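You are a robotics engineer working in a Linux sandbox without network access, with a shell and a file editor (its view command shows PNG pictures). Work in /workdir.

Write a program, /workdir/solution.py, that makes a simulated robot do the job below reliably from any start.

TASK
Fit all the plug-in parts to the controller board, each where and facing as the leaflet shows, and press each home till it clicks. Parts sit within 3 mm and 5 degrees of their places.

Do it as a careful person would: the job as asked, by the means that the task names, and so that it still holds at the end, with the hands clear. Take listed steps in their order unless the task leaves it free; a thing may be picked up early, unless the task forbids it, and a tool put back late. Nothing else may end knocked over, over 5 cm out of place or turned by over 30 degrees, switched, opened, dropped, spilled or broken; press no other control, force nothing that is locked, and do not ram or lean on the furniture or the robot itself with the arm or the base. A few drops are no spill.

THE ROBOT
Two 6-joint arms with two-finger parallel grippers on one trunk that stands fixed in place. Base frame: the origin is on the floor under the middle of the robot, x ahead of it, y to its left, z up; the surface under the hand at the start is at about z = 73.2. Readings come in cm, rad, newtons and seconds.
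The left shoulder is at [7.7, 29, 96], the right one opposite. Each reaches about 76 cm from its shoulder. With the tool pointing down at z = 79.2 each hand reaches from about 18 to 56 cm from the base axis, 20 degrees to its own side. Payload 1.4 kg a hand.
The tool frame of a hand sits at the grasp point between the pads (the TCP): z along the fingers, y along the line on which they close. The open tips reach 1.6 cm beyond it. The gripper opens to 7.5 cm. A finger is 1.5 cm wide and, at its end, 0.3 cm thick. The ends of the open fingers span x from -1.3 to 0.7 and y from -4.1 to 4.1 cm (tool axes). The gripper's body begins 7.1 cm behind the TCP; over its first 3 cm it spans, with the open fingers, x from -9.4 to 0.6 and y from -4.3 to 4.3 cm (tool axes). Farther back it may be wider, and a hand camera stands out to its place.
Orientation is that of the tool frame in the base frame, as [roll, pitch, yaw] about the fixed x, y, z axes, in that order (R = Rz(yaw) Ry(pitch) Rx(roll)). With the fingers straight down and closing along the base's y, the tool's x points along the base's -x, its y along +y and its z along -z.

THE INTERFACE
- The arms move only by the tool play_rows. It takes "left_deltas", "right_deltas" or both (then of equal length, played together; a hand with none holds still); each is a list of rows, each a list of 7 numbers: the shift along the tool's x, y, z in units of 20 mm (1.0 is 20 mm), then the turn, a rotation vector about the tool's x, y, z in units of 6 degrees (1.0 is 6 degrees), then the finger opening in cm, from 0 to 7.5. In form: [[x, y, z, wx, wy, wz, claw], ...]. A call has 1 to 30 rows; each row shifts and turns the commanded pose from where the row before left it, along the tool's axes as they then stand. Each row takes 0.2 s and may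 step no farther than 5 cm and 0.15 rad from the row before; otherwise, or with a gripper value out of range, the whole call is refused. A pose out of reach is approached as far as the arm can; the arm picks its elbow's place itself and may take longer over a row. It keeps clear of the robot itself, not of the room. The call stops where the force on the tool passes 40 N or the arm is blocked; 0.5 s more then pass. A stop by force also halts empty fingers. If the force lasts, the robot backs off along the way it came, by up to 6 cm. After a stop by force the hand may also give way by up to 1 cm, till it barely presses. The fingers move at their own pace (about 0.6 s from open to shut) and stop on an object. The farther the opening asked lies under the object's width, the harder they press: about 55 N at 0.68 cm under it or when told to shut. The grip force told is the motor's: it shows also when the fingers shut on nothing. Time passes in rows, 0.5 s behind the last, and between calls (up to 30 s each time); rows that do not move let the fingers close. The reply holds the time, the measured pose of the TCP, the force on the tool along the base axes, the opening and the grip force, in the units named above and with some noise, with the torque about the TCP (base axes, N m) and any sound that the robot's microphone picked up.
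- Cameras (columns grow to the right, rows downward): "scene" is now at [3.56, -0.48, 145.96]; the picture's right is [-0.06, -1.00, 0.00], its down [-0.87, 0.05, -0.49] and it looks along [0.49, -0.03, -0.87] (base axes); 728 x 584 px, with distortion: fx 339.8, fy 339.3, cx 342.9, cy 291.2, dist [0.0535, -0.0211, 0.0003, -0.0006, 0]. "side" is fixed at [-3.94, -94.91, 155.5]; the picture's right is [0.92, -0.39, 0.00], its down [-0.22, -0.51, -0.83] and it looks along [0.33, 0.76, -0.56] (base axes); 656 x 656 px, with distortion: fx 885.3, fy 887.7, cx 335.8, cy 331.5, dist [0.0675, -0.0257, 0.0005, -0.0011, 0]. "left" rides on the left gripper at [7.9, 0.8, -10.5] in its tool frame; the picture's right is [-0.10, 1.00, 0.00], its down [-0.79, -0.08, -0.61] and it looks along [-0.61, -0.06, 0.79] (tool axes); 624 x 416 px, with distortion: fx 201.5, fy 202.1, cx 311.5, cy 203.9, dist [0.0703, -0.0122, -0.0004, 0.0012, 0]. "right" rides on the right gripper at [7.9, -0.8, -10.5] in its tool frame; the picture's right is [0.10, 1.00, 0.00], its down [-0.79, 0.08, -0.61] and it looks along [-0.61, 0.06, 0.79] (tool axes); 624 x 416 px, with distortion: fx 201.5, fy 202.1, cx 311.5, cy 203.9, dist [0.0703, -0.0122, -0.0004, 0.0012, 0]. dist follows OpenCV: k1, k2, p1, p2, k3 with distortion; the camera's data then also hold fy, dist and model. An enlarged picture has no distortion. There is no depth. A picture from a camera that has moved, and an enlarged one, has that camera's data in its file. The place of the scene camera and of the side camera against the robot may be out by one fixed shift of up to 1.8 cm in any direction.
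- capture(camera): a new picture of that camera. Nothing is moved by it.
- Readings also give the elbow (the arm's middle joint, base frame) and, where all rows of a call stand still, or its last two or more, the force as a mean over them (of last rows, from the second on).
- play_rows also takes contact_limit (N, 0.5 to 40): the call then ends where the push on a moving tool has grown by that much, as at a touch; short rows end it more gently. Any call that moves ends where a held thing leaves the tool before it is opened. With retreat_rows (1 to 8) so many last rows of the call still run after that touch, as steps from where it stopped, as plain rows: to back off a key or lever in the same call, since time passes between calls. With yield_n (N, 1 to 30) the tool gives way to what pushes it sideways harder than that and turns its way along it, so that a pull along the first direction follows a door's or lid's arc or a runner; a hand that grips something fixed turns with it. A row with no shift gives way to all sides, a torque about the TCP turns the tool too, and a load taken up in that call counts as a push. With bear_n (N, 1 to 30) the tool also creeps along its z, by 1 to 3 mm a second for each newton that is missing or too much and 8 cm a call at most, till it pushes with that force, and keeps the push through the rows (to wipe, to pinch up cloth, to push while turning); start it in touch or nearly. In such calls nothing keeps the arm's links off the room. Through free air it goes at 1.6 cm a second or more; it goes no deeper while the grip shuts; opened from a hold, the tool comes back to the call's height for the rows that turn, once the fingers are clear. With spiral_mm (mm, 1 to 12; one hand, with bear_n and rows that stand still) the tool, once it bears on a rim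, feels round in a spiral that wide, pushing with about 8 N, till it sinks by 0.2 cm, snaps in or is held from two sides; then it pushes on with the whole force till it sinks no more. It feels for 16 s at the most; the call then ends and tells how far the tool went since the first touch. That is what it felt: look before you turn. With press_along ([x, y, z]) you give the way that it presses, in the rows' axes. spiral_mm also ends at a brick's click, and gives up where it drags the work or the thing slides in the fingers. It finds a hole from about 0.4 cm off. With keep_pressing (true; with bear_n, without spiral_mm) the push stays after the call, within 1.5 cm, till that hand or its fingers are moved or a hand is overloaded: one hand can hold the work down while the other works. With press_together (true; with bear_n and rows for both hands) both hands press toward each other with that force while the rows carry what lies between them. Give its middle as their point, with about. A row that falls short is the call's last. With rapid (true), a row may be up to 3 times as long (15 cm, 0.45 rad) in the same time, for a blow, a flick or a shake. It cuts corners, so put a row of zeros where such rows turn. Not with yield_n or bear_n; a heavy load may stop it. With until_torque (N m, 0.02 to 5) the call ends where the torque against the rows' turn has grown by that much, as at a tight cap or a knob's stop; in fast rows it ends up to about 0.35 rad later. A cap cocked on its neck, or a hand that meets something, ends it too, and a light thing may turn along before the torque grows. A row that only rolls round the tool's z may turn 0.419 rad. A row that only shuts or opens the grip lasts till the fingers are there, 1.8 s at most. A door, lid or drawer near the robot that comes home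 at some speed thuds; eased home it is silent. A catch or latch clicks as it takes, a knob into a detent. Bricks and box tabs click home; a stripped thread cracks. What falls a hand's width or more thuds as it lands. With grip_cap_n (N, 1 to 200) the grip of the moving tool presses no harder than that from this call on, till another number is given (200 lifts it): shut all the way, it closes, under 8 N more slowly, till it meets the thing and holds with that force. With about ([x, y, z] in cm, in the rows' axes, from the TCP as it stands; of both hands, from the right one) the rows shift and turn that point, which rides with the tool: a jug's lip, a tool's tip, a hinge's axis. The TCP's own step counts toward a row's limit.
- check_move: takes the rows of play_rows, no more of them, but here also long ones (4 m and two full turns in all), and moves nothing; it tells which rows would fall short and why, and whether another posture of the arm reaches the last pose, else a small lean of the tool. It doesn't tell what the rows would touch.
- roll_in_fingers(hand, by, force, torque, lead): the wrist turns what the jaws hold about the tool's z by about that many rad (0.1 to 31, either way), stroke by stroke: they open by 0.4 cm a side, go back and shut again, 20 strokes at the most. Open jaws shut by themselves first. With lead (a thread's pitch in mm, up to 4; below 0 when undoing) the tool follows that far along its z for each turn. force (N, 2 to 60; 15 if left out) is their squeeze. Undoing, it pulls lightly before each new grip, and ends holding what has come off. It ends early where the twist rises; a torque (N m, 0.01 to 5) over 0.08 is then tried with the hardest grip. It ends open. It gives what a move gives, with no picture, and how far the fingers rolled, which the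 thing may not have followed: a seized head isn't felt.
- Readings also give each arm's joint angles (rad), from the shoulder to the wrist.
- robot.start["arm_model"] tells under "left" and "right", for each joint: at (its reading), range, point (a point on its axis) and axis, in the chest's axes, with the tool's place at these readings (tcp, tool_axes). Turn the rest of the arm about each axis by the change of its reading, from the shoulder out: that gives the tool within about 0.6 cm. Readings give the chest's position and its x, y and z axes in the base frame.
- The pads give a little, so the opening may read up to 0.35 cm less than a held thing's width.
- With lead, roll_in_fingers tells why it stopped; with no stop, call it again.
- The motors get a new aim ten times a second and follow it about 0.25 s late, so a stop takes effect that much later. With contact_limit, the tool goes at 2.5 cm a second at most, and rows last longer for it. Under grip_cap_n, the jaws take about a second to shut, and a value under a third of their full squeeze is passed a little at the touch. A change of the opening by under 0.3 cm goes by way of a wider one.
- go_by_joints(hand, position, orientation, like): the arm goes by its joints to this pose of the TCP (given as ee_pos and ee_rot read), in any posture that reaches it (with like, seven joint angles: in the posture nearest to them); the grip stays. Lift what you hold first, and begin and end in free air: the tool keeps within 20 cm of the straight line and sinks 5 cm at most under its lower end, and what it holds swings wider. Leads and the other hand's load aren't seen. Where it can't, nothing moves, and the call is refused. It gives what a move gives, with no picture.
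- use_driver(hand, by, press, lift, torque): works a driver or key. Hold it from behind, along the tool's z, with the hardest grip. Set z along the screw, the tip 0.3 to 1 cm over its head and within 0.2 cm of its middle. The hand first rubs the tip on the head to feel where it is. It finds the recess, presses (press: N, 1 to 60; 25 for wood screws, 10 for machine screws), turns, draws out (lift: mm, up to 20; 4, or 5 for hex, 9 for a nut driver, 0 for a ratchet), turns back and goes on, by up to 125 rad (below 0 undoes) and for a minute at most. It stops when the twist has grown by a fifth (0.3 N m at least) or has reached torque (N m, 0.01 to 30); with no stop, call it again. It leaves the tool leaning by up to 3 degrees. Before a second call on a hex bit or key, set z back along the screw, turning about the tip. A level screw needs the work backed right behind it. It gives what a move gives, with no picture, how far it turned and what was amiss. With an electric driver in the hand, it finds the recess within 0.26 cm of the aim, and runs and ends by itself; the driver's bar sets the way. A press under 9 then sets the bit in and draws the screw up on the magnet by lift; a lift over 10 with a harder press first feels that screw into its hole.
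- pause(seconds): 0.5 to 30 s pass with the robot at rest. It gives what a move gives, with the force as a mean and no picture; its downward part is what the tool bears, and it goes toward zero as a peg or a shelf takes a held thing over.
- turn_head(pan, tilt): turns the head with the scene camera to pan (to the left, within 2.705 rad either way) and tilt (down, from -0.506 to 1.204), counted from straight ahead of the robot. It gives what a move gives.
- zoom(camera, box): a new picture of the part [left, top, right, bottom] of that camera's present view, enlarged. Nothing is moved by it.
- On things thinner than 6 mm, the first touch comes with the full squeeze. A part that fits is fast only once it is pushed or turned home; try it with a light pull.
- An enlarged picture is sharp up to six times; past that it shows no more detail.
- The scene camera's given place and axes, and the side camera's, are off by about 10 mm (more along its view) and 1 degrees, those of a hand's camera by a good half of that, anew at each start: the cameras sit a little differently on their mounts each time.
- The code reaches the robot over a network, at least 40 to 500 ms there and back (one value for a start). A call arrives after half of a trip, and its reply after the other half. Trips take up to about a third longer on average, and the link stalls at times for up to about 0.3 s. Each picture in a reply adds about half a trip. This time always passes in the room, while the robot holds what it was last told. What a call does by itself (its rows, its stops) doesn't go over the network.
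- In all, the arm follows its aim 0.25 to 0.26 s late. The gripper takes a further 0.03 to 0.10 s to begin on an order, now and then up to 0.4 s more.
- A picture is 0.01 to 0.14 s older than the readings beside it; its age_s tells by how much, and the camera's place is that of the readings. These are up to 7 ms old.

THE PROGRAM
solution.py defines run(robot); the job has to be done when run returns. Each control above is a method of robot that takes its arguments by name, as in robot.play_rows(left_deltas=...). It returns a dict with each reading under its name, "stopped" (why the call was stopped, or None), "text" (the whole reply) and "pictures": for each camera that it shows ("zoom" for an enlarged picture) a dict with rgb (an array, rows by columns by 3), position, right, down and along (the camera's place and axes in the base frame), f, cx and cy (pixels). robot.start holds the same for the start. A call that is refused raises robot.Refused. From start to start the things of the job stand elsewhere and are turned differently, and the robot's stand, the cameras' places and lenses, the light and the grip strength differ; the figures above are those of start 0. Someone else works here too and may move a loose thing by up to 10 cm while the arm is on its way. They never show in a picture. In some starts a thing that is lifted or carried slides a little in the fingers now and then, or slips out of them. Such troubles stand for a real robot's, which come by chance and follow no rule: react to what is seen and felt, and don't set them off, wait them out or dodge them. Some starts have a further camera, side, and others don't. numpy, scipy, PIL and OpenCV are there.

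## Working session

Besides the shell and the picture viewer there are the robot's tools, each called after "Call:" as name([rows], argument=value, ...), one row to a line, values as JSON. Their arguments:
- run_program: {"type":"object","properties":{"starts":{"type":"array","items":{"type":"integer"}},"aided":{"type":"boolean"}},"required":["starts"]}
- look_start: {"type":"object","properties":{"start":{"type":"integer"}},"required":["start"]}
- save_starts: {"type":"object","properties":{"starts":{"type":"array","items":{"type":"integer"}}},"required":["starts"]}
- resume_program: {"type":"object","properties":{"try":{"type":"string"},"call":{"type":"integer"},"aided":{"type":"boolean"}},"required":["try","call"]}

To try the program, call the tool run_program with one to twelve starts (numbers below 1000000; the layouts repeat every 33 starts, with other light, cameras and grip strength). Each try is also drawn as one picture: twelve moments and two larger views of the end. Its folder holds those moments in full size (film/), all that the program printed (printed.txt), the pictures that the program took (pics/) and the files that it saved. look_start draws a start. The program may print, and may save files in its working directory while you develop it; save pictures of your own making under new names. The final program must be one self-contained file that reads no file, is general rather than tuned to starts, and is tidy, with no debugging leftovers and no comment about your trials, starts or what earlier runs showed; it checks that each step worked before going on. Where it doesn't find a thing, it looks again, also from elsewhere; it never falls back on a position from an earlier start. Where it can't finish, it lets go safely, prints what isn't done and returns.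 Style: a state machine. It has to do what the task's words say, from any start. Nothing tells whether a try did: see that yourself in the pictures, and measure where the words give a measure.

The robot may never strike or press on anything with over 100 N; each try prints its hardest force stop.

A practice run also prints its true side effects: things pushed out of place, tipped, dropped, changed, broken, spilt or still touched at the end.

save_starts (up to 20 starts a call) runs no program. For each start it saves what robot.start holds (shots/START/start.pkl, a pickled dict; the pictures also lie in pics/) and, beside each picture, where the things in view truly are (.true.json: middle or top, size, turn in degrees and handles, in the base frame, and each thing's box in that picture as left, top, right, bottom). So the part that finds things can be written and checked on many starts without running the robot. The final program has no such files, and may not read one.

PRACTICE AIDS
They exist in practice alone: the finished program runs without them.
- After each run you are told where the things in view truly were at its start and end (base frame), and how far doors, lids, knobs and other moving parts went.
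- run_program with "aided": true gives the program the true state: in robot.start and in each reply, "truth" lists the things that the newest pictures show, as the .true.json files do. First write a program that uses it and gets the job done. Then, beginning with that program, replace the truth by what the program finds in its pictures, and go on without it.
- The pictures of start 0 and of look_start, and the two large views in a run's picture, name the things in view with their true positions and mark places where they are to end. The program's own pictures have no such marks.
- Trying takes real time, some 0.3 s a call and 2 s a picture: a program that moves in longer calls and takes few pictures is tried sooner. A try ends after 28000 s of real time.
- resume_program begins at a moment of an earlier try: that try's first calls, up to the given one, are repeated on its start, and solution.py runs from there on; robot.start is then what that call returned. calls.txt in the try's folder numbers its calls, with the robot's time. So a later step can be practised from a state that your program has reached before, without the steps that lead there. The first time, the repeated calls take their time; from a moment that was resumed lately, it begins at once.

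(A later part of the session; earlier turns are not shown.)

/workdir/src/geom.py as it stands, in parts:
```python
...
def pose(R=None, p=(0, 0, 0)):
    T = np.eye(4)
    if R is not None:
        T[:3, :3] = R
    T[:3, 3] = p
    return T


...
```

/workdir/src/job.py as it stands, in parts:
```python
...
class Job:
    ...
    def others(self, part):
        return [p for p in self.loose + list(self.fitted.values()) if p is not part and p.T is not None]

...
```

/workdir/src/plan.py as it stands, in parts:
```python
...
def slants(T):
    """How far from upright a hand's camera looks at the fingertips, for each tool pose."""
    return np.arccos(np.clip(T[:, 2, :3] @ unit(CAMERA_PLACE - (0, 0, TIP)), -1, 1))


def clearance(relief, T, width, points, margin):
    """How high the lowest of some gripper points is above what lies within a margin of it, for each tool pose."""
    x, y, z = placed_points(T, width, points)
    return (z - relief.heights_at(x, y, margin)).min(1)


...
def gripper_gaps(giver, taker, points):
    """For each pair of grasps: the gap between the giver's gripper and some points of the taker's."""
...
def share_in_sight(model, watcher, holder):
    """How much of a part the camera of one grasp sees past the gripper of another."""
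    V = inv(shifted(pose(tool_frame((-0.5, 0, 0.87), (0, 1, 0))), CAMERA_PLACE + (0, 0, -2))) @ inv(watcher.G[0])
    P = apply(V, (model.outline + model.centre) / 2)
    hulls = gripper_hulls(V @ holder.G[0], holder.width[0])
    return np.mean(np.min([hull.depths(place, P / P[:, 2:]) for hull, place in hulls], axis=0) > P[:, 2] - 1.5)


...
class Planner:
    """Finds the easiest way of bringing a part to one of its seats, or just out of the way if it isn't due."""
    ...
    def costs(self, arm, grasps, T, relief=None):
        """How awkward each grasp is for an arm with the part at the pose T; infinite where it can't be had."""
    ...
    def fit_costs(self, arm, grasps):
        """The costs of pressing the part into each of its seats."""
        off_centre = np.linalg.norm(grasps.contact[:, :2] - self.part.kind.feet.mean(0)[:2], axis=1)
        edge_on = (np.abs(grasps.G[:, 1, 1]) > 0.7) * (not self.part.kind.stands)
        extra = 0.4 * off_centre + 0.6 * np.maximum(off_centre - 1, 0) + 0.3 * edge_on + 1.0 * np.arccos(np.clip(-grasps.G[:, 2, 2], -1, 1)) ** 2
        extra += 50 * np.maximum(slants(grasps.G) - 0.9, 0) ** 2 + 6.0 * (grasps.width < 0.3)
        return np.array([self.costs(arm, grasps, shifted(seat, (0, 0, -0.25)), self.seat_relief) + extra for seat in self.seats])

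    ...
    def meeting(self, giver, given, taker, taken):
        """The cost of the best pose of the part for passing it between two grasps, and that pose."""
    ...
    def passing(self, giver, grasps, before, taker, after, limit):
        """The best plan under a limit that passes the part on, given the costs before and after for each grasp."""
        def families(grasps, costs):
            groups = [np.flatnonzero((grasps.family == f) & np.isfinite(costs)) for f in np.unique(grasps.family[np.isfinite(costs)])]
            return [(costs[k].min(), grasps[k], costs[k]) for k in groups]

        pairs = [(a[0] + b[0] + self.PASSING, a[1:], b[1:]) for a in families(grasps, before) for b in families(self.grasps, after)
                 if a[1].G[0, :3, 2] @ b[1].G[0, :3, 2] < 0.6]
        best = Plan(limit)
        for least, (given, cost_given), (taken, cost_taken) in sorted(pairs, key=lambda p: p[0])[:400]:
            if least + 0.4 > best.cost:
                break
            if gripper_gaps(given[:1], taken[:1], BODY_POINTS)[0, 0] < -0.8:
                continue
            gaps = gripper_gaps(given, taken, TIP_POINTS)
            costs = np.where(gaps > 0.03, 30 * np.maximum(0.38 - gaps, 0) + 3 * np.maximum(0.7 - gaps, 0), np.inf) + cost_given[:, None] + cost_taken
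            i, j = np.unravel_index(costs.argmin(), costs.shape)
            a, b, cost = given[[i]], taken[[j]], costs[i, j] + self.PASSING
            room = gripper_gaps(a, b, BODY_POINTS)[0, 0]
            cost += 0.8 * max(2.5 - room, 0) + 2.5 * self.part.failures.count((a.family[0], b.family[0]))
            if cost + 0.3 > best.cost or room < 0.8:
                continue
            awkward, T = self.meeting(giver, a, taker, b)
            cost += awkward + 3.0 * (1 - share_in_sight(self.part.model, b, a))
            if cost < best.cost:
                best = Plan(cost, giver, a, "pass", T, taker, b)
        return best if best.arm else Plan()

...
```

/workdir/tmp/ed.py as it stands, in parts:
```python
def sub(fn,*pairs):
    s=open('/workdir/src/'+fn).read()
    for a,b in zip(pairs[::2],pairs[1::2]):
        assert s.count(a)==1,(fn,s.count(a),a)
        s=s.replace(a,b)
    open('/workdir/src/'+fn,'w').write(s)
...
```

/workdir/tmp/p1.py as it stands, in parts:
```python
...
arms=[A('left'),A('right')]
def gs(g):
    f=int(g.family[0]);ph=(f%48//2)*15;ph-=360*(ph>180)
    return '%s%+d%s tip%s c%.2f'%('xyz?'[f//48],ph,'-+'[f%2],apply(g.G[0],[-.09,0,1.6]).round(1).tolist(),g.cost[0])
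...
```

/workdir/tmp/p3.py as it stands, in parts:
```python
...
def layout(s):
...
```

```bash
cd /workdir; cat tmp/p7.py; cat tmp/p3.py; cat src/dev.py; cat mkdev.sh
```

```text
import sys;sys.path.insert(0,'/workdir/tmp')
from p3 import *
np.set_printoptions(precision=2,suppress=True,linewidth=200)
g=grasps_of(KINDS['red fuse'])
names=[gs(g[[k]]) for k in range(len(g))]
A=[k for k,n in enumerate(names) if n.startswith(('x-90','x-75')) and apply(g.G[k],[-.09,0,1.6])[2]<1.0]
B=[k for k,n in enumerate(names) if n.startswith(('y+0-','y+15-')) and abs(apply(g.G[k],[-.09,0,1.6])[0])<.2 and apply(g.G[k],[-.09,0,1.6])[2]>1.15]
print([names[k] for k in B])
for k,row in zip(A,gripper_gaps(g[A],g[B],TIP_POINTS)): print(names[k],apply(g.G[k],[-.09,0,1.6]),row)
"""planner on truth poses (upright parts only)"""
import sys;sys.path.insert(0,'/workdir/tmp')
from p1 import *
import copy
np.set_printoptions(precision=1,suppress=True)
p,cam,b0=bench_of(27)
def layout(s):
    tr=truth(s);card=[t for t in tr if t['name']=='memory card'][0]['centre']
    d=np.array([card[0]-7.3,card[1]-29.0,75.26])-b0.board.T[:3,3]
    b=copy.copy(b0);mv=lambda t:Thing(t.model,shifted(t.T,d),t.rough)
    b.board=mv(b0.board);b.foams=[mv(t) for t in b0.foams];b.others=[mv(t) for t in b0.others if t.model.high[0]<15]+[Thing(Model([box(0,.4,42.4,1.4,0,29,'white')]),pose(rz(np.radians(t['yaw'])),(*t['centre'][:2],73.2))@pose(rx(-.32),(0,-9.65,0)),True) for t in tr if 'leaflet' in t['name']];b.things=[b.board]+b.foams+b.others
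    b.relief=Relief(np.full(Relief.SHAPE,b.table,np.float32)).with_things(b.things)
    parts=[Part(KINDS[k]) for _,k,_ in STEPS];tt=[t for t in tr if t['name']!='controller board leaflet']
    for q,t in zip(parts,tt):
        q.tilt=t['tilt'];R=rz(np.radians(t['yaw']))@rx(np.radians(t['tilt']));q.T=pose(R,np.array(t['centre'])-R@q.model.centre)
    return b,parts
if __name__=='__main__':
  for s in (map(int,sys.argv[1:]) if sys.argv[1:] else range(33)):
    b,parts=layout(s);out=[]
    def seats(i):
        S=b.board.T@pose(None,STEPS[i][2]);return [S]+[S@pose(rz(np.pi))]*parts[i].kind.reversible
    for q in parts:
        c=apply(inv(b.board.T)@q.T,q.model.corners)
        if ((np.abs(c[:,0])<9.3)&(np.abs(c[:,1])<6.4)).any(): q.T=None
    for i,q in enumerate(parts):
        if q.T is not None:
            pl=Planner(arms,b,q,[o for o in parts if o is not q and o.T is not None],seats(i),True);P=pl.pick_up()
            if P.cost>9:
                S=pl.snatch() if P.cost==np.inf else None
                out.append('%s(t%d %s y%.0f) %.0f%s'%(STEPS[i][0],q.tilt,q.middle[:2].round(),np.degrees(np.arctan2(q.T[1,0],q.T[0,0])),P.cost,'' if S is None else ' snatch %.0f'%S.cost+('' if S.arm is None else ' z%s w%.1f'%((q.T@S.grasp.G[0])[:3,2],S.grasp.width[0]))))
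        q.T=seats(i)[0]
    print(s,b.board.T[:2,3].round(),*out,flush=True)
"""Development wrapper: logs states, plans and looks; may limit the steps."""
import os,sys,time,pickle,traceback
import job,moves
from job import *
np.set_printoptions(precision=2,suppress=True,linewidth=200)
class Spy:
    def __init__(s,r): s.r=r;s.n=0;s.start=r.start;s.Refused=r.Refused;s.t=0;s.real={};s.truth=None
    def __getattr__(s,k):
        f=getattr(s.r,k)
        def g(**a):
            t0=time.time();rep=f(**a);s.n+=1;s.t=rep.get('t',s.t);s.truth=rep.get('truth') or s.truth;s.real[k]=s.real.get(k,0)+time.time()-t0
            if rep.get('stopped') or rep.get('heard'): print('   #%d'%s.n,k,'STOP',str(rep.get('stopped'))[:90],'HEARD',rep.get('heard'))
            extra=[x for x in rep if x not in KNOWN and not x.startswith(('left_','right_')) and 'times' not in x and 'allow a turn' not in x and 'stopped in' not in x]
            if k=='check_move': print('   #%d check'%s.n,rep['text'][:120])
            elif extra: print('   #%d extra'%s.n,{x:rep[x] for x in extra})
            return rep
        return g
KNOWN={'truth','stops so far','stopped','text','t','chest position','chest axes','head pan, tilt','pictures','taken','heard'}
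def gs(g):
    f=int(g.family[0]);ph=(f%48//2)*15;ph-=360*(ph>180)
    return '%s%+d%s tip%s'%('xyz?'[f//48],ph,'-+'[f%2],apply(g.G[0],[-.09,0,1.6]).round(2).tolist())
def ps(p):
    if not np.isfinite(p.cost): return 'NONE'
    return '%.1f %s %s %s'%(p.cost,p.arm.hand[0],gs(p.grasp),p.action)+(' > '+gs(p.taken)+' gap %.2f %.1f'%tuple(gripper_gaps(p.grasp,p.taken,P)[0,0] for P in (TIP_POINTS,BODY_POINTS)) if p.action=='pass' else '')+(' %s'%(p.T[:3,3].round()) if p.action!='fit' else '')
def pe(a,b,c=np.zeros(3)):
    e=pose_error(a,b,c);return '%s %s'%(np.degrees(e[:3]).round(1),e[3:])
LOG=[]
def wrap_fn(owner,name,after,before=None):
    f=getattr(owner,name)
    def g(*a,**k):
        pre=before(*a,**k) if before else None
        r=f(*a,**k);after(r,pre,*a,**k);return r
    g.__name__=name;setattr(owner,name,g)
def main(robot,skip=(),clear=True,only_clear=False,limit=2400):
    cv2.setNumThreads(1)
    spy=Spy(robot);J=Job(spy);J.given_up=set(skip);t0=time.time();c0=time.process_time()
    if not clear:
        for p in J.loose: p.moves=6
    def look(r,pre,arm,*a,**k):
        r.n=spy.n;LOG.append(dict(n=spy.n,hand=arm.hand,camera=arm.camera(),mount=arm.camera_on_tool(),width=arm.width,gains=arm.gains,state=J.now,kind=J.part and J.part.kind.name,T=J.part and J.part.T,C=J.hold and J.hold.C,grasp=J.hold and J.hold.grasp,seen=J.seen,seat=J.plan and J.plan.T,fitted=list(J.fitted),others=[(p.kind.name,p.T) for p in J.others(J.part)]))
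    wrap_fn(Arm,'look',look)
    def see(r,pre,h,p): print('   #%d hold %.2f w%.2f'%(spy.n,h.support,h.arm.width),pe(h.arm.camera_on_tool()@h.C,h.arm.camera_on_tool()@pre,h.grasp.contact[0]));LOG[-1]['C2']=h.C
    wrap_fn(Hold,'see',see,lambda h,p:h.C)
    def loc(r,pre,arm,part,*a): print('   #%d locate %.2f'%(spy.n,part.score),None if r is None else pe(r,part.T,part.model.centre));LOG[-1]['found']=r
    wrap_fn(job,'locate',loc)
    def bd(r,pre,m,p,C,place,reach): print('   #%d board %.2f'%(spy.n,r.support),pe(r.T,C,place));LOG[-1]['board']=r.T
    wrap_fn(job,'board_in',bd)
    def force(arm): return np.array(arm.reply.get(arm.hand+'_mean force',arm.reply[arm.hand+'_force'])).round()
    shift=[np.zeros(3)]
    def true_off(mid):
        if not spy.truth: return ''
        t=min(spy.truth,key=lambda t:np.linalg.norm(np.array(t['centre'])-mid));return np.array(t['centre']),t
    def ps_in(r,pre,p,C,h,reach): print('   #%d passed %.2f'%(spy.n,r.support),pe(r.T,C,h.part.model.centre));LOG[-1]['got']=r.T
    wrap_fn(job,'passed_in',ps_in)
    def off(p,*a,**k):
        h=J.hold;r=inv(J.seen)@h.T;raw=inv(J.seen)@h.arm.camera()@h.C;tr='';m=J.part.model.centre
        if spy.truth:
            c,t=true_off(apply(h.T,m));d=apply(inv(J.plan.T),c+shift[0])-apply(raw,m);way=inv(J.seen)[:3,:3]@h.arm.camera()[:3,:3]@h.sight_line
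            tr='true-raw %s e~%.2f'%(d,d[2]/way[2])
        print('      off' if p is None else '      TOUCH %.2f'%p,r[:3,3]-[0,0,J.part.kind.depth],np.degrees(rotvec(r)).round(1),'F',force(h.arm),'e %.2f'%h.error,tr)
    wrap_fn(Job,'sight',lambda r,pre,J,reach:(reach>.5) and off(None));wrap_fn(Hold,'touches',off)
    wrap_fn(Job,'plan_pick',lambda r,pre,*a:print('   plan',ps(r)))
    wrap_fn(Planner,'carry_on',lambda r,pre,*a:print('   next',ps(r)))
    wrap_fn(Arm,'reach',lambda r,pre,arm,goal,within=np.inf,**k:within<9 and print('   reach %d calls'%(spy.n-pre),(inv(goal)@arm.tool)[:3,3]),lambda *a,**k:spy.n)
    wrap_fn(Arm,'creep',lambda r,pre,*a:a[2]>3 and print('   creep',r,spy.n-pre),lambda *a:spy.n)
    wrap_fn(Arm,'find_fingers',lambda r,pre,*a:print('   fingers',r))
    wrap_fn(Calibration,'add',lambda r,pre,c,arm,p,got:print('   #%d cal %.2f'%(spy.n,got.support),pre),lambda c,arm,p,got:pe(got.T,inv(arm.camera())@c.board,BOARD.centre))
    def pushed(r,pre,arm,q,point,F,*a):
        if J.now=='loosen': print('   stroke',apply(inv(J.bench.board.T),arm.tool@[0,0,1.2,1]if 0 else apply(arm.tool,[0,0,1.2])),'yaw %.0f'%np.degrees(np.arctan2(arm.tool[1,1],arm.tool[0,1])),'w',arm.width,'tq',arm.reply[arm.hand+'_wrist_torque'][2])
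        if J.now=='press': print('   push',F[2],force(arm),'z %.2f'%arm.tool[2,3],arm.sounds)
    wrap_fn(Arm,'push',pushed)
    TRACE=[]
    wrap_fn(Arm,'hear',lambda r,pre,arm,rep:TRACE.append(dict(n=spy.n,hand=arm.hand,tool=arm.tool,q=arm.joints,aim=arm.aim-arm.stance.read,w=arm.width,claw=arm.claw,F=force(arm),state=J.now,seen=J.seen,board=J.bench and J.bench.board.T)))
    def near(r,pre,*a,**k):
        if J.now in('nestle','verify'): LOG[-1]['got']=r.T
        if J.now=='nestle': print('   #%d near %.2f'%(spy.n,r.support),'dz %.2f'%clearance(J.planner.relief,J.plan.arm.tool[None],J.plan.arm.claw,TIP_POINTS,0.0)[0])
    wrap_fn(job,'find_near',near)
    wrap_fn(job,'at_height',lambda r,pre,*a:J.now=='nestle' and print('      tip',apply(inv(r)@J.plan.arm.tool,[-.09,0,1.6]),'slid',(r-a[1])[:3,3]))
    state=J.begin
    try:
        while state is not None and spy.t<limit:
            J.now=state.__name__
            if J.now=='approach' and only_clear and J.due: break
            print('[%d t%.0f r%.0f] %s'%(spy.n,spy.t,time.time()-t0,J.now),J.part.kind.name if J.part and J.now!='choose' else '')
            try: state=state()
            except Trouble as e: print('TROUBLE',e);TR.append('%d:%s'%(spy.n,e));state=J.recover
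            if J.now=='calibrate' and 'truth' in robot.start:
                import json;n=int(os.getcwd().split('start')[-1]);c=[t for t in json.load(open('/workdir/shots/%d/pics/000_scene.true.json'%(n%33)))['things'] if 'card' in t['name']][0]['centre']
                shift[0]=J.bench.board.T[:3,3]-[c[0]-7.3,c[1]-29,75.26];print('   frame',shift[0],np.degrees(np.arctan2(J.bench.board.T[1,0],J.bench.board.T[0,0])))
            if J.now=='find_parts' and spy.n<45:
                for p in J.loose: print('   ',p.kind.name,None if p.T is None else '%s tilt %.0f yaw %.0f score %.2f'%(p.middle.round(1),np.degrees(np.arccos(np.clip(p.T[2,2],-1,1))),np.degrees(np.arctan2(p.T[1,0],p.T[0,0])),p.score))
    except Exception: traceback.print_exc(file=sys.stdout)
    if J.bench: J.bench.view=None
    pickle.dump(dict(trace=TRACE,log=LOG,bench=J.bench,errors=[a.errors for a in J.arms]),open('log.pkl','wb'))
    print('\n'*3+'real %.0f cpu %.0f sim %.0f calls %d'%(time.time()-t0,time.process_time()-c0,spy.t,spy.n),{k:round(v) for k,v in spy.real.items()},'fitted',sorted(J.fitted),TR)
TR=[]
#!/bin/sh
# usage: mkdev.sh "args of dev.main"
cat > /workdir/solution.py <<EOT
import sys
sys.path.insert(0,'/workdir/src')
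import dev
def run(robot):
    dev.main(robot,$1)
EOT
```

```bash
cd /workdir/tmp; cat p6.py; cat p4.py; cat p1.py | head -40; python p7.py | head -60
```

```text
"""every kind in every rest in the open"""
import sys;sys.path.insert(0,'/workdir/tmp')
from p3 import *
b,parts=layout(int(sys.argv[1]))
for i in map(int,sys.argv[2:]):
    q=parts[i];others=[]
    for j in range(i): parts[j].T=b.board.T@pose(None,STEPS[j][2]);others.append(parts[j])
    S=b.board.T@pose(None,STEPS[i][2])
    for r,R in enumerate(q.kind.rests):
      for yaw in (0.5,):
        R=rz(yaw)@R;q.T=pose(R,np.array([30,-8,73.2-((q.model.corners-q.model.centre)@R[2]).min()])-R@q.model.centre)
        t0=time.time();pl=Planner(arms,b,q,others,[S]+[S@pose(rz(np.pi))]*q.kind.reversible,True);P=pl.pick_up()
        print(STEPS[i][0],r,'up',R[2],'%.1fs'%(time.time()-t0),ps(P))
import sys;sys.path.insert(0,'/workdir/tmp')
from p3 import *
for a in sys.argv[1:]:
    s,i=map(int,a.split(':'));b,parts=layout(s)
    for j in range(i): parts[j].T=b.board.T@pose(None,STEPS[j][2])
    q=parts[i];S=b.board.T@pose(None,STEPS[i][2]);pl=Planner(arms,b,q,[o for o in parts if o is not q],[S]+[S@pose(rz(np.pi))]*q.kind.reversible,True)
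    print(a,q.kind.name,q.middle,'rel',apply(inv(b.board.T),q.middle),'near',[(o.kind.name,round(np.linalg.norm(o.middle-q.middle),1)) for o in parts if o is not q and np.linalg.norm(o.middle-q.middle)<6])
    for arm in arms:
        tools=q.T@pl.grasps.G;k=(tools[:,2,2]<-.55)&(np.abs(tools[:,2,1])<.66);r=k&np.isfinite(reach_costs(arm,tools));cl=r&(clearance(pl.relief,tools,pl.grasps.width,BODY_POINTS,.8)>.4)
        c=pl.costs(arm,pl.grasps,q.T)
        if r.any(): print('  ',arm.hand,k.sum(),'reach',r.sum(),'body',cl.sum(),'ok',np.isfinite(c).sum(),'%.1f'%c.min(),'fit %.1f'%pl.fitting[arm].min())
print([(t.T[:3,3]-b.board.T[:3,3],t.model.high) for t in b.others])
import sys,time;sys.path.insert(0,'/workdir/src')
from devs import *
from plan import *
class A:
    def __init__(s,h): s.hand=h;s.errors=np.zeros(24)
    def solve(s,T): return inverse(s.hand,T,LEAST_BEND)
arms=[A('left'),A('right')]
def gs(g):
    f=int(g.family[0]);ph=(f%48//2)*15;ph-=360*(ph>180)
    return '%s%+d%s tip%s c%.2f'%('xyz?'[f//48],ph,'-+'[f%2],apply(g.G[0],[-.09,0,1.6]).round(1).tolist(),g.cost[0])
def ps(p):
    if not np.isfinite(p.cost): return 'NONE'
    return '%.1f %s %s %s'%(p.cost,p.arm.hand[0],gs(p.grasp),p.action)+(' > '+gs(p.taken)+' gap %.2f %.1f'%tuple(gripper_gaps(p.grasp,p.taken,P)[0,0] for P in (TIP_POINTS,BODY_POINTS)) if p.action=='pass' else '')+(' %s z%.1f'%(p.T[:2,3].round(),p.T[2,2]) if p.action!='fit' else '')
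if __name__=='__main__':
  t0=time.time();print([len(grasps_of(k)) for k in KINDS.values()],len(TIP_POINTS),len(BODY_POINTS),time.time()-t0)
  for s in map(int,sys.argv[1:]):
    p,cam,b=bench_of(s);parts=[Part(KINDS[k]) for _,k,_ in STEPS]
    for q,T in zip(parts,pickle.load(open(f'/workdir/tmp/found{s}.pkl','rb'))): q.T=T
    def seats(i): 
        S=b.board.T@pose(None,STEPS[i][2]);return [S]+[S@pose(rz(np.pi))]*parts[i].kind.reversible
    def go(i,due):
        q=parts[i]
        for n in range(4):
            t0=time.time();pl=Planner(arms,b,q,[o for o in parts if o is not q],seats(i),due);P=pl.pick_up();o=ps(P)
            while P.action=='pass' and len(o)<300: P=pl.carry_on(P.taker,P.taken,q.T);o+=' | '+ps(P)[:6]+str(P.action)
            print(s,STEPS[i][0],'' if due else 'aside','%.1fs'%(time.time()-t0),o)
            if not np.isfinite(P.cost): q.T=seats(i)[0] if due else q.T;return
            q.T=P.T
            if P.action=='fit' or not due: return
    for i,q in enumerate(parts):
        c=apply(inv(b.board.T)@q.T,q.model.corners)
        if ((np.abs(c[:,0])<9.3)&(np.abs(c[:,1])<6.4)).any(): go(i,False)
    for i in range(13): go(i,True)
['y+0- tip[0.1, 0.0, 1.4] c0.39', 'y+0- tip[0.1, 0.0, 1.2] c0.25', 'y+15- tip[0.0, 0.0, 1.6] c0.57', 'y+15- tip[0.0, 0.0, 1.3] c0.34']
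x-90- tip[0.0, -0.2, 0.5] c1.78 [ 0.   -0.16  0.49] [0.32 0.26 0.36 0.36]
x-90- tip[0.0, -0.2, 0.7] c1.09 [ 0.   -0.16  0.72] [0.26 0.22 0.36 0.26]
x-90- tip[0.0, -0.2, 1.0] c0.78 [ 0.   -0.16  0.95] [0.21 0.19 0.26 0.26]
x-90+ tip[0.0, -0.2, 0.3] c1.86 [ 0.   -0.16  0.27] [0.19 0.05 0.2  0.13]
x-90+ tip[0.0, -0.2, 0.5] c1.12 [ 0.   -0.16  0.5 ] [ 0.05 -0.04  0.13  0.13]
x-90+ tip[0.0, -0.2, 0.7] c0.78 [ 0.   -0.16  0.73] [-0.04 -0.04  0.13 -0.  ]
x-90+ tip[0.0, -0.2, 1.0] c0.61 [ 0.   -0.16  0.96] [-0.04 -0.14 -0.01 -0.02]
x-75- tip[0.0, -0.0, 0.6] c1.40 [ 0.   -0.02  0.64] [0.21 0.19 0.26 0.26]
x-75- tip[0.0, -0.0, 0.9] c1.06 [ 0.   -0.02  0.87] [0.19 0.19 0.26 0.16]
x-75+ tip[0.0, -0.0, 0.2] c1.56 [ 0.   -0.02  0.2 ] [-0.04 -0.12 -0.02 -0.02]
x-75+ tip[0.0, -0.0, 0.4] c1.03 [ 0.   -0.02  0.43] [-0.12 -0.25 -0.02 -0.02]
x-75+ tip[0.0, -0.0, 0.7] c0.80 [ 0.   -0.02  0.66] [-0.25 -0.28 -0.02 -0.04]
x-75+ tip[0.0, -0.0, 0.9] c0.69 [ 0.   -0.02  0.89] [-0.28 -0.28 -0.04 -0.04]
```

```bash
cd /workdir/tmp; cat > e9.py <<'E'
from ed import *
sub('plan.py',"extra += 50 * np.maximum(slants(grasps.G) - 0.9, 0) ** 2 + 6.0 * (grasps.width < 0.3)","extra += 50 * np.maximum(slants(grasps.G) - 0.9, 0) ** 2 + 6.0 * (grasps.width < 0.3) + 4 * np.maximum(grasps.cost - 0.6, 0)",
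"30 * np.maximum(0.38 - gaps, 0)","30 * np.maximum(0.35 - gaps, 0)")
E
cat ed.py; python e9.py; python p6.py 27 10 11; python p6.py 14 10 11;python p6.py 9 10 11
```

```text
def sub(fn,*pairs):
    s=open('/workdir/src/'+fn).read()
    for a,b in zip(pairs[::2],pairs[1::2]):
        assert s.count(a)==1,(fn,s.count(a),a)
        s=s.replace(a,b)
    open('/workdir/src/'+fn,'w').write(s)
def between(fn,a,b,new):
    s=open('/workdir/src/'+fn).read()
    assert s.count(a)==1,(fn,s.count(a),a)
    i=s.index(a);j=s.index(b,i) if b else len(s)
    open('/workdir/src/'+fn,'w').write(s[:i]+new+s[j:])
10 A 0 up [0. 0. 1.] 0.2s 1.2 r y+0+ tip[-0.1, 0.0, 1.2] c0.25 fit
10 A 1 up [0. 1. 0.] 0.3s 9.3 r x-90+ tip[0.0, -0.2, 1.2] c0.51 put [31. -3.] z0.0
10 A 2 up [ 0. -1.  0.] 0.4s 9.3 r x+90- tip[0.0, 0.2, 1.2] c0.51 put [31. -3.] z0.0
10 A 3 up [ 0.  0. -1.] 2.1s 6.0 l y-165+ tip[1.4, 0.0, 1.3] c0.57 pass > y-15+ tip[-0.7, 0.0, 1.3] c0.49 gap 0.62 4.0 [37.  1.] z0.1
10 A 4 up [-1.  0.  0.] 0.7s 5.5 l y-90+ tip[-0.4, 0.0, 1.2] c0.43 pass > y+0+ tip[0.8, 0.0, 1.2] c0.52 gap 0.67 2.2 [31.  1.] z0.6
10 A 5 up [1. 0. 0.] 0.7s 5.5 l y+90- tip[0.4, 0.0, 1.2] c0.43 pass > y+0- tip[-0.8, 0.0, 1.2] c0.52 gap 0.67 2.2 [37.  1.] z0.6
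30 A 0 up [0. 0. 1.] 0.3s 1.2 r y+0+ tip[-0.1, 0.0, 1.2] c0.25 fit
30 A 1 up [0. 1. 0.] 0.3s 9.2 r x-90+ tip[0.0, -0.2, 1.2] c0.51 put [31. -3.] z0.0
30 A 2 up [ 0. -1.  0.] 0.4s 9.2 r x+90- tip[0.0, 0.2, 1.2] c0.51 put [31. -3.] z0.0
30 A 3 up [ 0.  0. -1.] 2.3s 6.0 l y-165+ tip[1.4, 0.0, 1.3] c0.57 pass > y-15+ tip[-0.7, 0.0, 1.3] c0.49 gap 0.62 4.0 [37.  1.] z0.1
30 A 4 up [-1.  0.  0.] 0.7s 5.7 l y-90+ tip[-0.4, 0.0, 1.2] c0.43 pass > y+0+ tip[0.8, 0.0, 1.2] c0.52 gap 0.67 2.2 [31.  1.] z0.6
30 A 5 up [1. 0. 0.] 0.7s 5.5 l y+105- tip[0.4, 0.0, 1.0] c0.45 pass > y+15- tip[-0.9, 0.0, 1.3] c0.57 gap 0.71 2.2 [37.  1.] z0.4
10 A 0 up [0. 0. 1.] 0.3s NONE
10 A 1 up [0. 1. 0.] 0.1s NONE
10 A 2 up [ 0. -1.  0.] 0.2s NONE
10 A 3 up [ 0.  0. -1.] 0.3s NONE
10 A 4 up [-1.  0.  0.] 0.2s NONE
10 A 5 up [1. 0. 0.] 0.2s NONE
30 A 0 up [0. 0. 1.] 0.3s NONE
30 A 1 up [0. 1. 0.] 0.1s NONE
30 A 2 up [ 0. -1.  0.] 0.2s NONE
30 A 3 up [ 0.  0. -1.] 0.3s NONE
30 A 4 up [-1.  0.  0.] 0.3s NONE
30 A 5 up [1. 0. 0.] 0.3s NONE
10 A 0 up [0. 0. 1.] 0.2s 1.2 r y+0+ tip[-0.1, 0.0, 1.2] c0.25 fit
10 A 1 up [0. 1. 0.] 0.2s 9.4 r x-90+ tip[0.0, -0.2, 1.2] c0.51 put [36. -4.] z0.0
10 A 2 up [ 0. -1.  0.] 0.4s 9.4 r x+90- tip[0.0, 0.2, 1.2] c0.51 put [36. -4.] z0.0
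10 A 3 up [ 0.  0. -1.] 1.8s 6.0 l y-165+ tip[1.4, 0.0, 1.3] c0.57 pass > y-15+ tip[-0.7, 0.0, 1.3] c0.49 gap 0.62 4.0 [37.  1.] z0.1
10 A 4 up [-1.  0.  0.] 0.6s 5.4 l y-90+ tip[-0.4, 0.0, 1.2] c0.43 pass > y+0+ tip[0.8, 0.0, 1.2] c0.52 gap 0.67 2.2 [31.  1.] z0.6
10 A 5 up [1. 0. 0.] 0.7s 5.4 l y+90- tip[0.4, 0.0, 1.2] c0.43 pass > y+0- tip[-0.8, 0.0, 1.2] c0.52 gap 0.67 2.2 [37.  1.] z0.6
30 A 0 up [0. 0. 1.] 0.2s 1.2 r y+0+ tip[-0.1, 0.0, 1.2] c0.25 fit
30 A 1 up [0. 1. 0.] 0.2s 9.4 r x-90+ tip[0.0, -0.2, 1.2] c0.51 put [36. -4.] z0.0
30 A 2 up [ 0. -1.  0.] 0.3s 9.4 r x+90- tip[0.0, 0.2, 1.2] c0.51 put [36. -4.] z0.0
30 A 3 up [ 0.  0. -1.] 1.9s 6.0 l y-165+ tip[1.4, 0.0, 1.3] c0.57 pass > y-15+ tip[-0.7, 0.0, 1.3] c0.49 gap 0.62 4.0 [37.  1.] z0.1
30 A 4 up [-1.  0.  0.] 0.7s 5.5 l y-90+ tip[-0.4, 0.0, 1.2] c0.43 pass > y+0+ tip[0.8, 0.0, 1.2] c0.52 gap 0.67 2.2 [31.  1.] z0.6
30 A 5 up [1. 0. 0.] 0.7s 5.5 l y+90- tip[0.4, 0.0, 1.2] c0.43 pass > y+0- tip[-0.8, 0.0, 1.2] c0.52 gap 0.67 2.2 [37.  1.] z0.6
```

```bash
cd /workdir/tmp; cat > p8.py <<'E'
import sys;sys.path.insert(0,'/workdir/tmp')
from p3 import *
np.set_printoptions(precision=2,suppress=True)
b,parts=layout(27);i=10;q=parts[i];others=[]
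for j in range(i): parts[j].T=b.board.T@pose(None,STEPS[j][2]);others.append(parts[j])
S=b.board.T@pose(None,STEPS[i][2])
R=rz(float(sys.argv[1]))@q.kind.rests[1];q.T=pose(R,np.array([30,-8,73.2-((q.model.corners-q.model.centre)@R[2]).min()])-R@q.model.centre)
pl=Planner(arms,b,q,others,[S,S@pose(rz(np.pi))],True);g=pl.grasps
names=[gs(g[[k]]) for k in range(len(g))]
rows=[]
for giver,taker in (arms,arms[::-1]):
    before=pl.costs(giver,g,q.T);after=pl.fitting[taker]
    A=np.flatnonzero(np.isfinite(before));B=np.flatnonzero(after<6)
    gaps=gripper_gaps(g[A],g[B],TIP_POINTS)
    c=np.where(gaps>0.03,30*np.maximum(.35-gaps,0)+3*np.maximum(.7-gaps,0),np.inf)+before[A][:,None]+after[B]
    seen=set()
    for k in np.argsort(c,axis=None)[:4000]:
        ia,ib=np.unravel_index(k,c.shape);a,t=g[[A[ia]]],g[[B[ib]]]
        if (a.family[0],t.family[0]) in seen or c[ia,ib]>10: continue
        seen.add((a.family[0],t.family[0]))
        room=gripper_gaps(a,t,BODY_POINTS)[0,0]
        if room<.5: continue
        aw,T=pl.meeting(giver,a,taker,t);sh=share_in_sight(q.model,t,a)
        rows.append((c[ia,ib]+3+.8*max(2.5-room,0)+aw+3*(1-sh),giver.hand,names[A[ia]],names[B[ib]],'before %.1f after %.1f gap %.2f room %.1f awk %.1f sight %.2f'%(before[A[ia]],after[B[ib]],gaps[ia,ib],room,aw,sh)))
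for r in sorted(rows)[:14]: print('%.1f'%r[0],*r[1:])
E
python p8.py 0.5; echo; python p8.py 2.5
```

```text
9.3 right x-90- tip[0.0, -0.2, 1.2] c0.60 y+15- tip[0.0, 0.0, 1.6] c0.57 before 0.8 after 1.2 gap 0.26 room 3.4 awk 0.2 sight 1.00
9.3 left x-90- tip[0.0, -0.2, 1.2] c0.60 y-15+ tip[-0.0, 0.0, 1.6] c0.57 before 0.9 after 1.2 gap 0.26 room 3.4 awk 0.2 sight 1.00
9.3 right x-90- tip[0.0, -0.2, 1.2] c0.60 y-15+ tip[-0.0, 0.0, 1.6] c0.57 before 0.8 after 1.2 gap 0.26 room 3.4 awk 0.2 sight 1.00
9.4 left x-90- tip[0.0, -0.2, 1.2] c0.60 y+15- tip[0.0, 0.0, 1.6] c0.57 before 0.9 after 1.2 gap 0.26 room 3.4 awk 0.3 sight 1.00
9.6 left x-75- tip[0.0, -0.0, 0.9] c1.06 y-15+ tip[-0.0, 0.0, 1.6] c0.57 before 1.2 after 1.2 gap 0.26 room 3.0 awk 0.2 sight 1.00
9.6 left x-75- tip[0.0, -0.0, 0.9] c1.06 y+15- tip[0.0, 0.0, 1.6] c0.57 before 1.2 after 1.2 gap 0.26 room 3.0 awk 0.2 sight 1.00
9.8 right x-75- tip[0.0, -0.0, 0.9] c1.06 y+15- tip[0.0, 0.0, 1.6] c0.57 before 1.3 after 1.2 gap 0.26 room 3.0 awk 0.1 sight 1.00
9.8 right x-75- tip[0.0, -0.0, 0.9] c1.06 y-15+ tip[-0.0, 0.0, 1.6] c0.57 before 1.3 after 1.2 gap 0.26 room 3.0 awk 0.2 sight 1.00
9.8 right x-105- tip[0.0, -0.0, 1.3] c0.83 y+15- tip[0.0, 0.0, 1.6] c0.57 before 1.4 after 1.2 gap 0.26 room 2.9 awk 0.2 sight 1.00
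9.9 right x-105- tip[0.0, -0.0, 1.3] c0.83 y-15+ tip[-0.0, 0.0, 1.6] c0.57 before 1.4 after 1.2 gap 0.26 room 2.9 awk 0.3 sight 1.00
10.5 left x-75- tip[0.0, -0.0, 0.6] c1.40 y-30+ tip[0.4, 0.0, 1.7] c0.85 before 1.5 after 4.9 gap 0.39 room 2.8 awk 0.2 sight 1.00
10.5 left x-75- tip[0.0, -0.0, 0.6] c1.40 y+30- tip[-0.4, 0.0, 1.7] c0.85 before 1.5 after 4.9 gap 0.39 room 2.8 awk 0.2 sight 1.00
10.7 right x-75- tip[0.0, -0.0, 0.6] c1.40 y+30- tip[-0.4, 0.0, 1.7] c0.85 before 1.7 after 4.9 gap 0.39 room 2.8 awk 0.2 sight 1.00
10.7 right x-75- tip[0.0, -0.0, 0.6] c1.40 y-30+ tip[0.4, 0.0, 1.7] c0.85 before 1.7 after 4.9 gap 0.39 room 2.8 awk 0.2 sight 1.00

9.2 right x-90- tip[0.0, -0.2, 1.2] c0.60 y+15- tip[0.0, 0.0, 1.6] c0.57 before 0.8 after 1.2 gap 0.26 room 3.4 awk 0.2 sight 1.00
9.3 right x-90- tip[0.0, -0.2, 1.2] c0.60 y-15+ tip[-0.0, 0.0, 1.6] c0.57 before 0.8 after 1.2 gap 0.26 room 3.4 awk 0.2 sight 1.00
9.3 left x-90- tip[0.0, -0.2, 1.2] c0.60 y-15+ tip[-0.0, 0.0, 1.6] c0.57 before 0.9 after 1.2 gap 0.26 room 3.4 awk 0.2 sight 1.00
9.4 left x-90- tip[0.0, -0.2, 1.2] c0.60 y+15- tip[0.0, 0.0, 1.6] c0.57 before 0.9 after 1.2 gap 0.26 room 3.4 awk 0.3 sight 1.00
9.6 right x-75- tip[0.0, -0.0, 0.9] c1.06 y+15- tip[0.0, 0.0, 1.6] c0.57 before 1.2 after 1.2 gap 0.26 room 3.0 awk 0.1 sight 1.00
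9.6 right x-75- tip[0.0, -0.0, 0.9] c1.06 y-15+ tip[-0.0, 0.0, 1.6] c0.57 before 1.2 after 1.2 gap 0.26 room 3.0 awk 0.2 sight 1.00
9.9 left x-105- tip[0.0, -0.0, 1.3] c0.83 y-15+ tip[-0.0, 0.0, 1.6] c0.57 before 1.4 after 1.2 gap 0.26 room 2.9 awk 0.2 sight 1.00
9.9 right x-105- tip[0.0, -0.0, 1.3] c0.83 y+15- tip[0.0, 0.0, 1.6] c0.57 before 1.4 after 1.2 gap 0.26 room 2.9 awk 0.2 sight 1.00
10.0 right x-105- tip[0.0, -0.0, 1.3] c0.83 y-15+ tip[-0.0, 0.0, 1.6] c0.57 before 1.4 after 1.2 gap 0.26 room 2.9 awk 0.3 sight 1.00
10.0 left x-75- tip[0.0, -0.0, 0.9] c1.06 y-15+ tip[-0.0, 0.0, 1.6] c0.57 before 1.6 after 1.2 gap 0.26 room 3.0 awk 0.2 sight 1.00
10.0 left x-105- tip[0.0, -0.0, 1.3] c0.83 y+15- tip[0.0, 0.0, 1.6] c0.57 before 1.4 after 1.2 gap 0.26 room 2.9 awk 0.4 sight 1.00
10.0 left x-75- tip[0.0, -0.0, 0.9] c1.06 y+15- tip[0.0, 0.0, 1.6] c0.57 before 1.6 after 1.2 gap 0.26 room 3.0 awk 0.2 sight 1.00
10.5 right x-75- tip[0.0, -0.0, 0.6] c1.40 y+30- tip[-0.4, 0.0, 1.7] c0.85 before 1.5 after 4.9 gap 0.39 room 2.8 awk 0.2 sight 1.00
10.5 right x-75- tip[0.0, -0.0, 0.6] c1.40 y-30+ tip[0.4, 0.0, 1.7] c0.85 before 1.5 after 4.9 gap 0.39 room 2.8 awk 0.2 sight 1.00
```

```bash
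cd /workdir/tmp; cat >> p8.py <<'E'
if len(sys.argv)>2:
    before=pl.costs(arms[1],g,q.T)
    B=[k for k,n in enumerate(names) if n.startswith('y+15- tip[0.0, 0.0, 1.6')]
    for k,n in enumerate(names):
        if n.startswith('x-90'): print(n,before[k],gripper_gaps(g[[k]],g[B],TIP_POINTS),clearance(pl.relief,q.T@g.G[[k]],g.width[k],TIP_POINTS,.1))
E
python p8.py 0.5 1 | tail -22
```

```text
10.5 left x-75- tip[0.0, -0.0, 0.6] c1.40 y-30+ tip[0.4, 0.0, 1.7] c0.85 before 1.5 after 4.9 gap 0.39 room 2.8 awk 0.2 sight 1.00
10.5 left x-75- tip[0.0, -0.0, 0.6] c1.40 y+30- tip[-0.4, 0.0, 1.7] c0.85 before 1.5 after 4.9 gap 0.39 room 2.8 awk 0.2 sight 1.00
10.7 right x-75- tip[0.0, -0.0, 0.6] c1.40 y+30- tip[-0.4, 0.0, 1.7] c0.85 before 1.7 after 4.9 gap 0.39 room 2.8 awk 0.2 sight 1.00
10.7 right x-75- tip[0.0, -0.0, 0.6] c1.40 y-30+ tip[0.4, 0.0, 1.7] c0.85 before 1.7 after 4.9 gap 0.39 room 2.8 awk 0.2 sight 1.00
x-90- tip[0.0, -0.2, 0.5] c1.78 7.504085036939446 [[0.36]] [0.01]
x-90- tip[0.0, -0.2, 0.7] c1.09 6.804300508070825 [[0.36]] [0.01]
x-90- tip[0.0, -0.2, 1.0] c0.78 6.514639557211696 [[0.26]] [0.02]
x-90- tip[0.0, -0.2, 1.2] c0.60 0.8477628774167195 [[0.26]] [0.03]
x-90- tip[0.0, -0.2, 1.4] c0.51 0.7757932293111636 [[0.16]] [0.04]
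x-90- tip[0.0, -0.2, 1.6] c0.61 0.8829963422849985 [[0.13]] [0.05]
x-90- tip[0.0, -0.2, 1.9] c0.78 1.0682273908473752 [[0.13]] [0.06]
x-90- tip[0.0, -0.2, 2.1] c1.12 1.416573073965614 [[-0.02]] [0.07]
x-90- tip[0.0, -0.2, 2.3] c1.86 2.1747905645777137 [[-0.02]] [0.08]
x-90+ tip[0.0, -0.2, 0.3] c1.86 7.483608269036865 [[0.2]] [-0.]
x-90+ tip[0.0, -0.2, 0.5] c1.12 6.729176536561195 [[0.13]] [0.01]
x-90+ tip[0.0, -0.2, 0.7] c0.78 6.405423391060795 [[0.13]] [0.02]
x-90+ tip[0.0, -0.2, 1.0] c0.61 6.246495009742389 [[-0.01]] [0.02]
x-90+ tip[0.0, -0.2, 1.2] c0.51 0.6586951363202366 [[-0.02]] [0.03]
x-90+ tip[0.0, -0.2, 1.4] c0.60 0.7584889139743042 [[-0.02]] [0.04]
x-90+ tip[0.0, -0.2, 1.7] c0.78 0.9500512642185113 [[-0.04]] [0.05]
x-90+ tip[0.0, -0.2, 1.9] c1.09 1.2659382340071592 [[-0.04]] [0.06]
x-90+ tip[0.0, -0.2, 2.1] c1.78 1.9685040173827535 [[-0.04]] [0.07]
```

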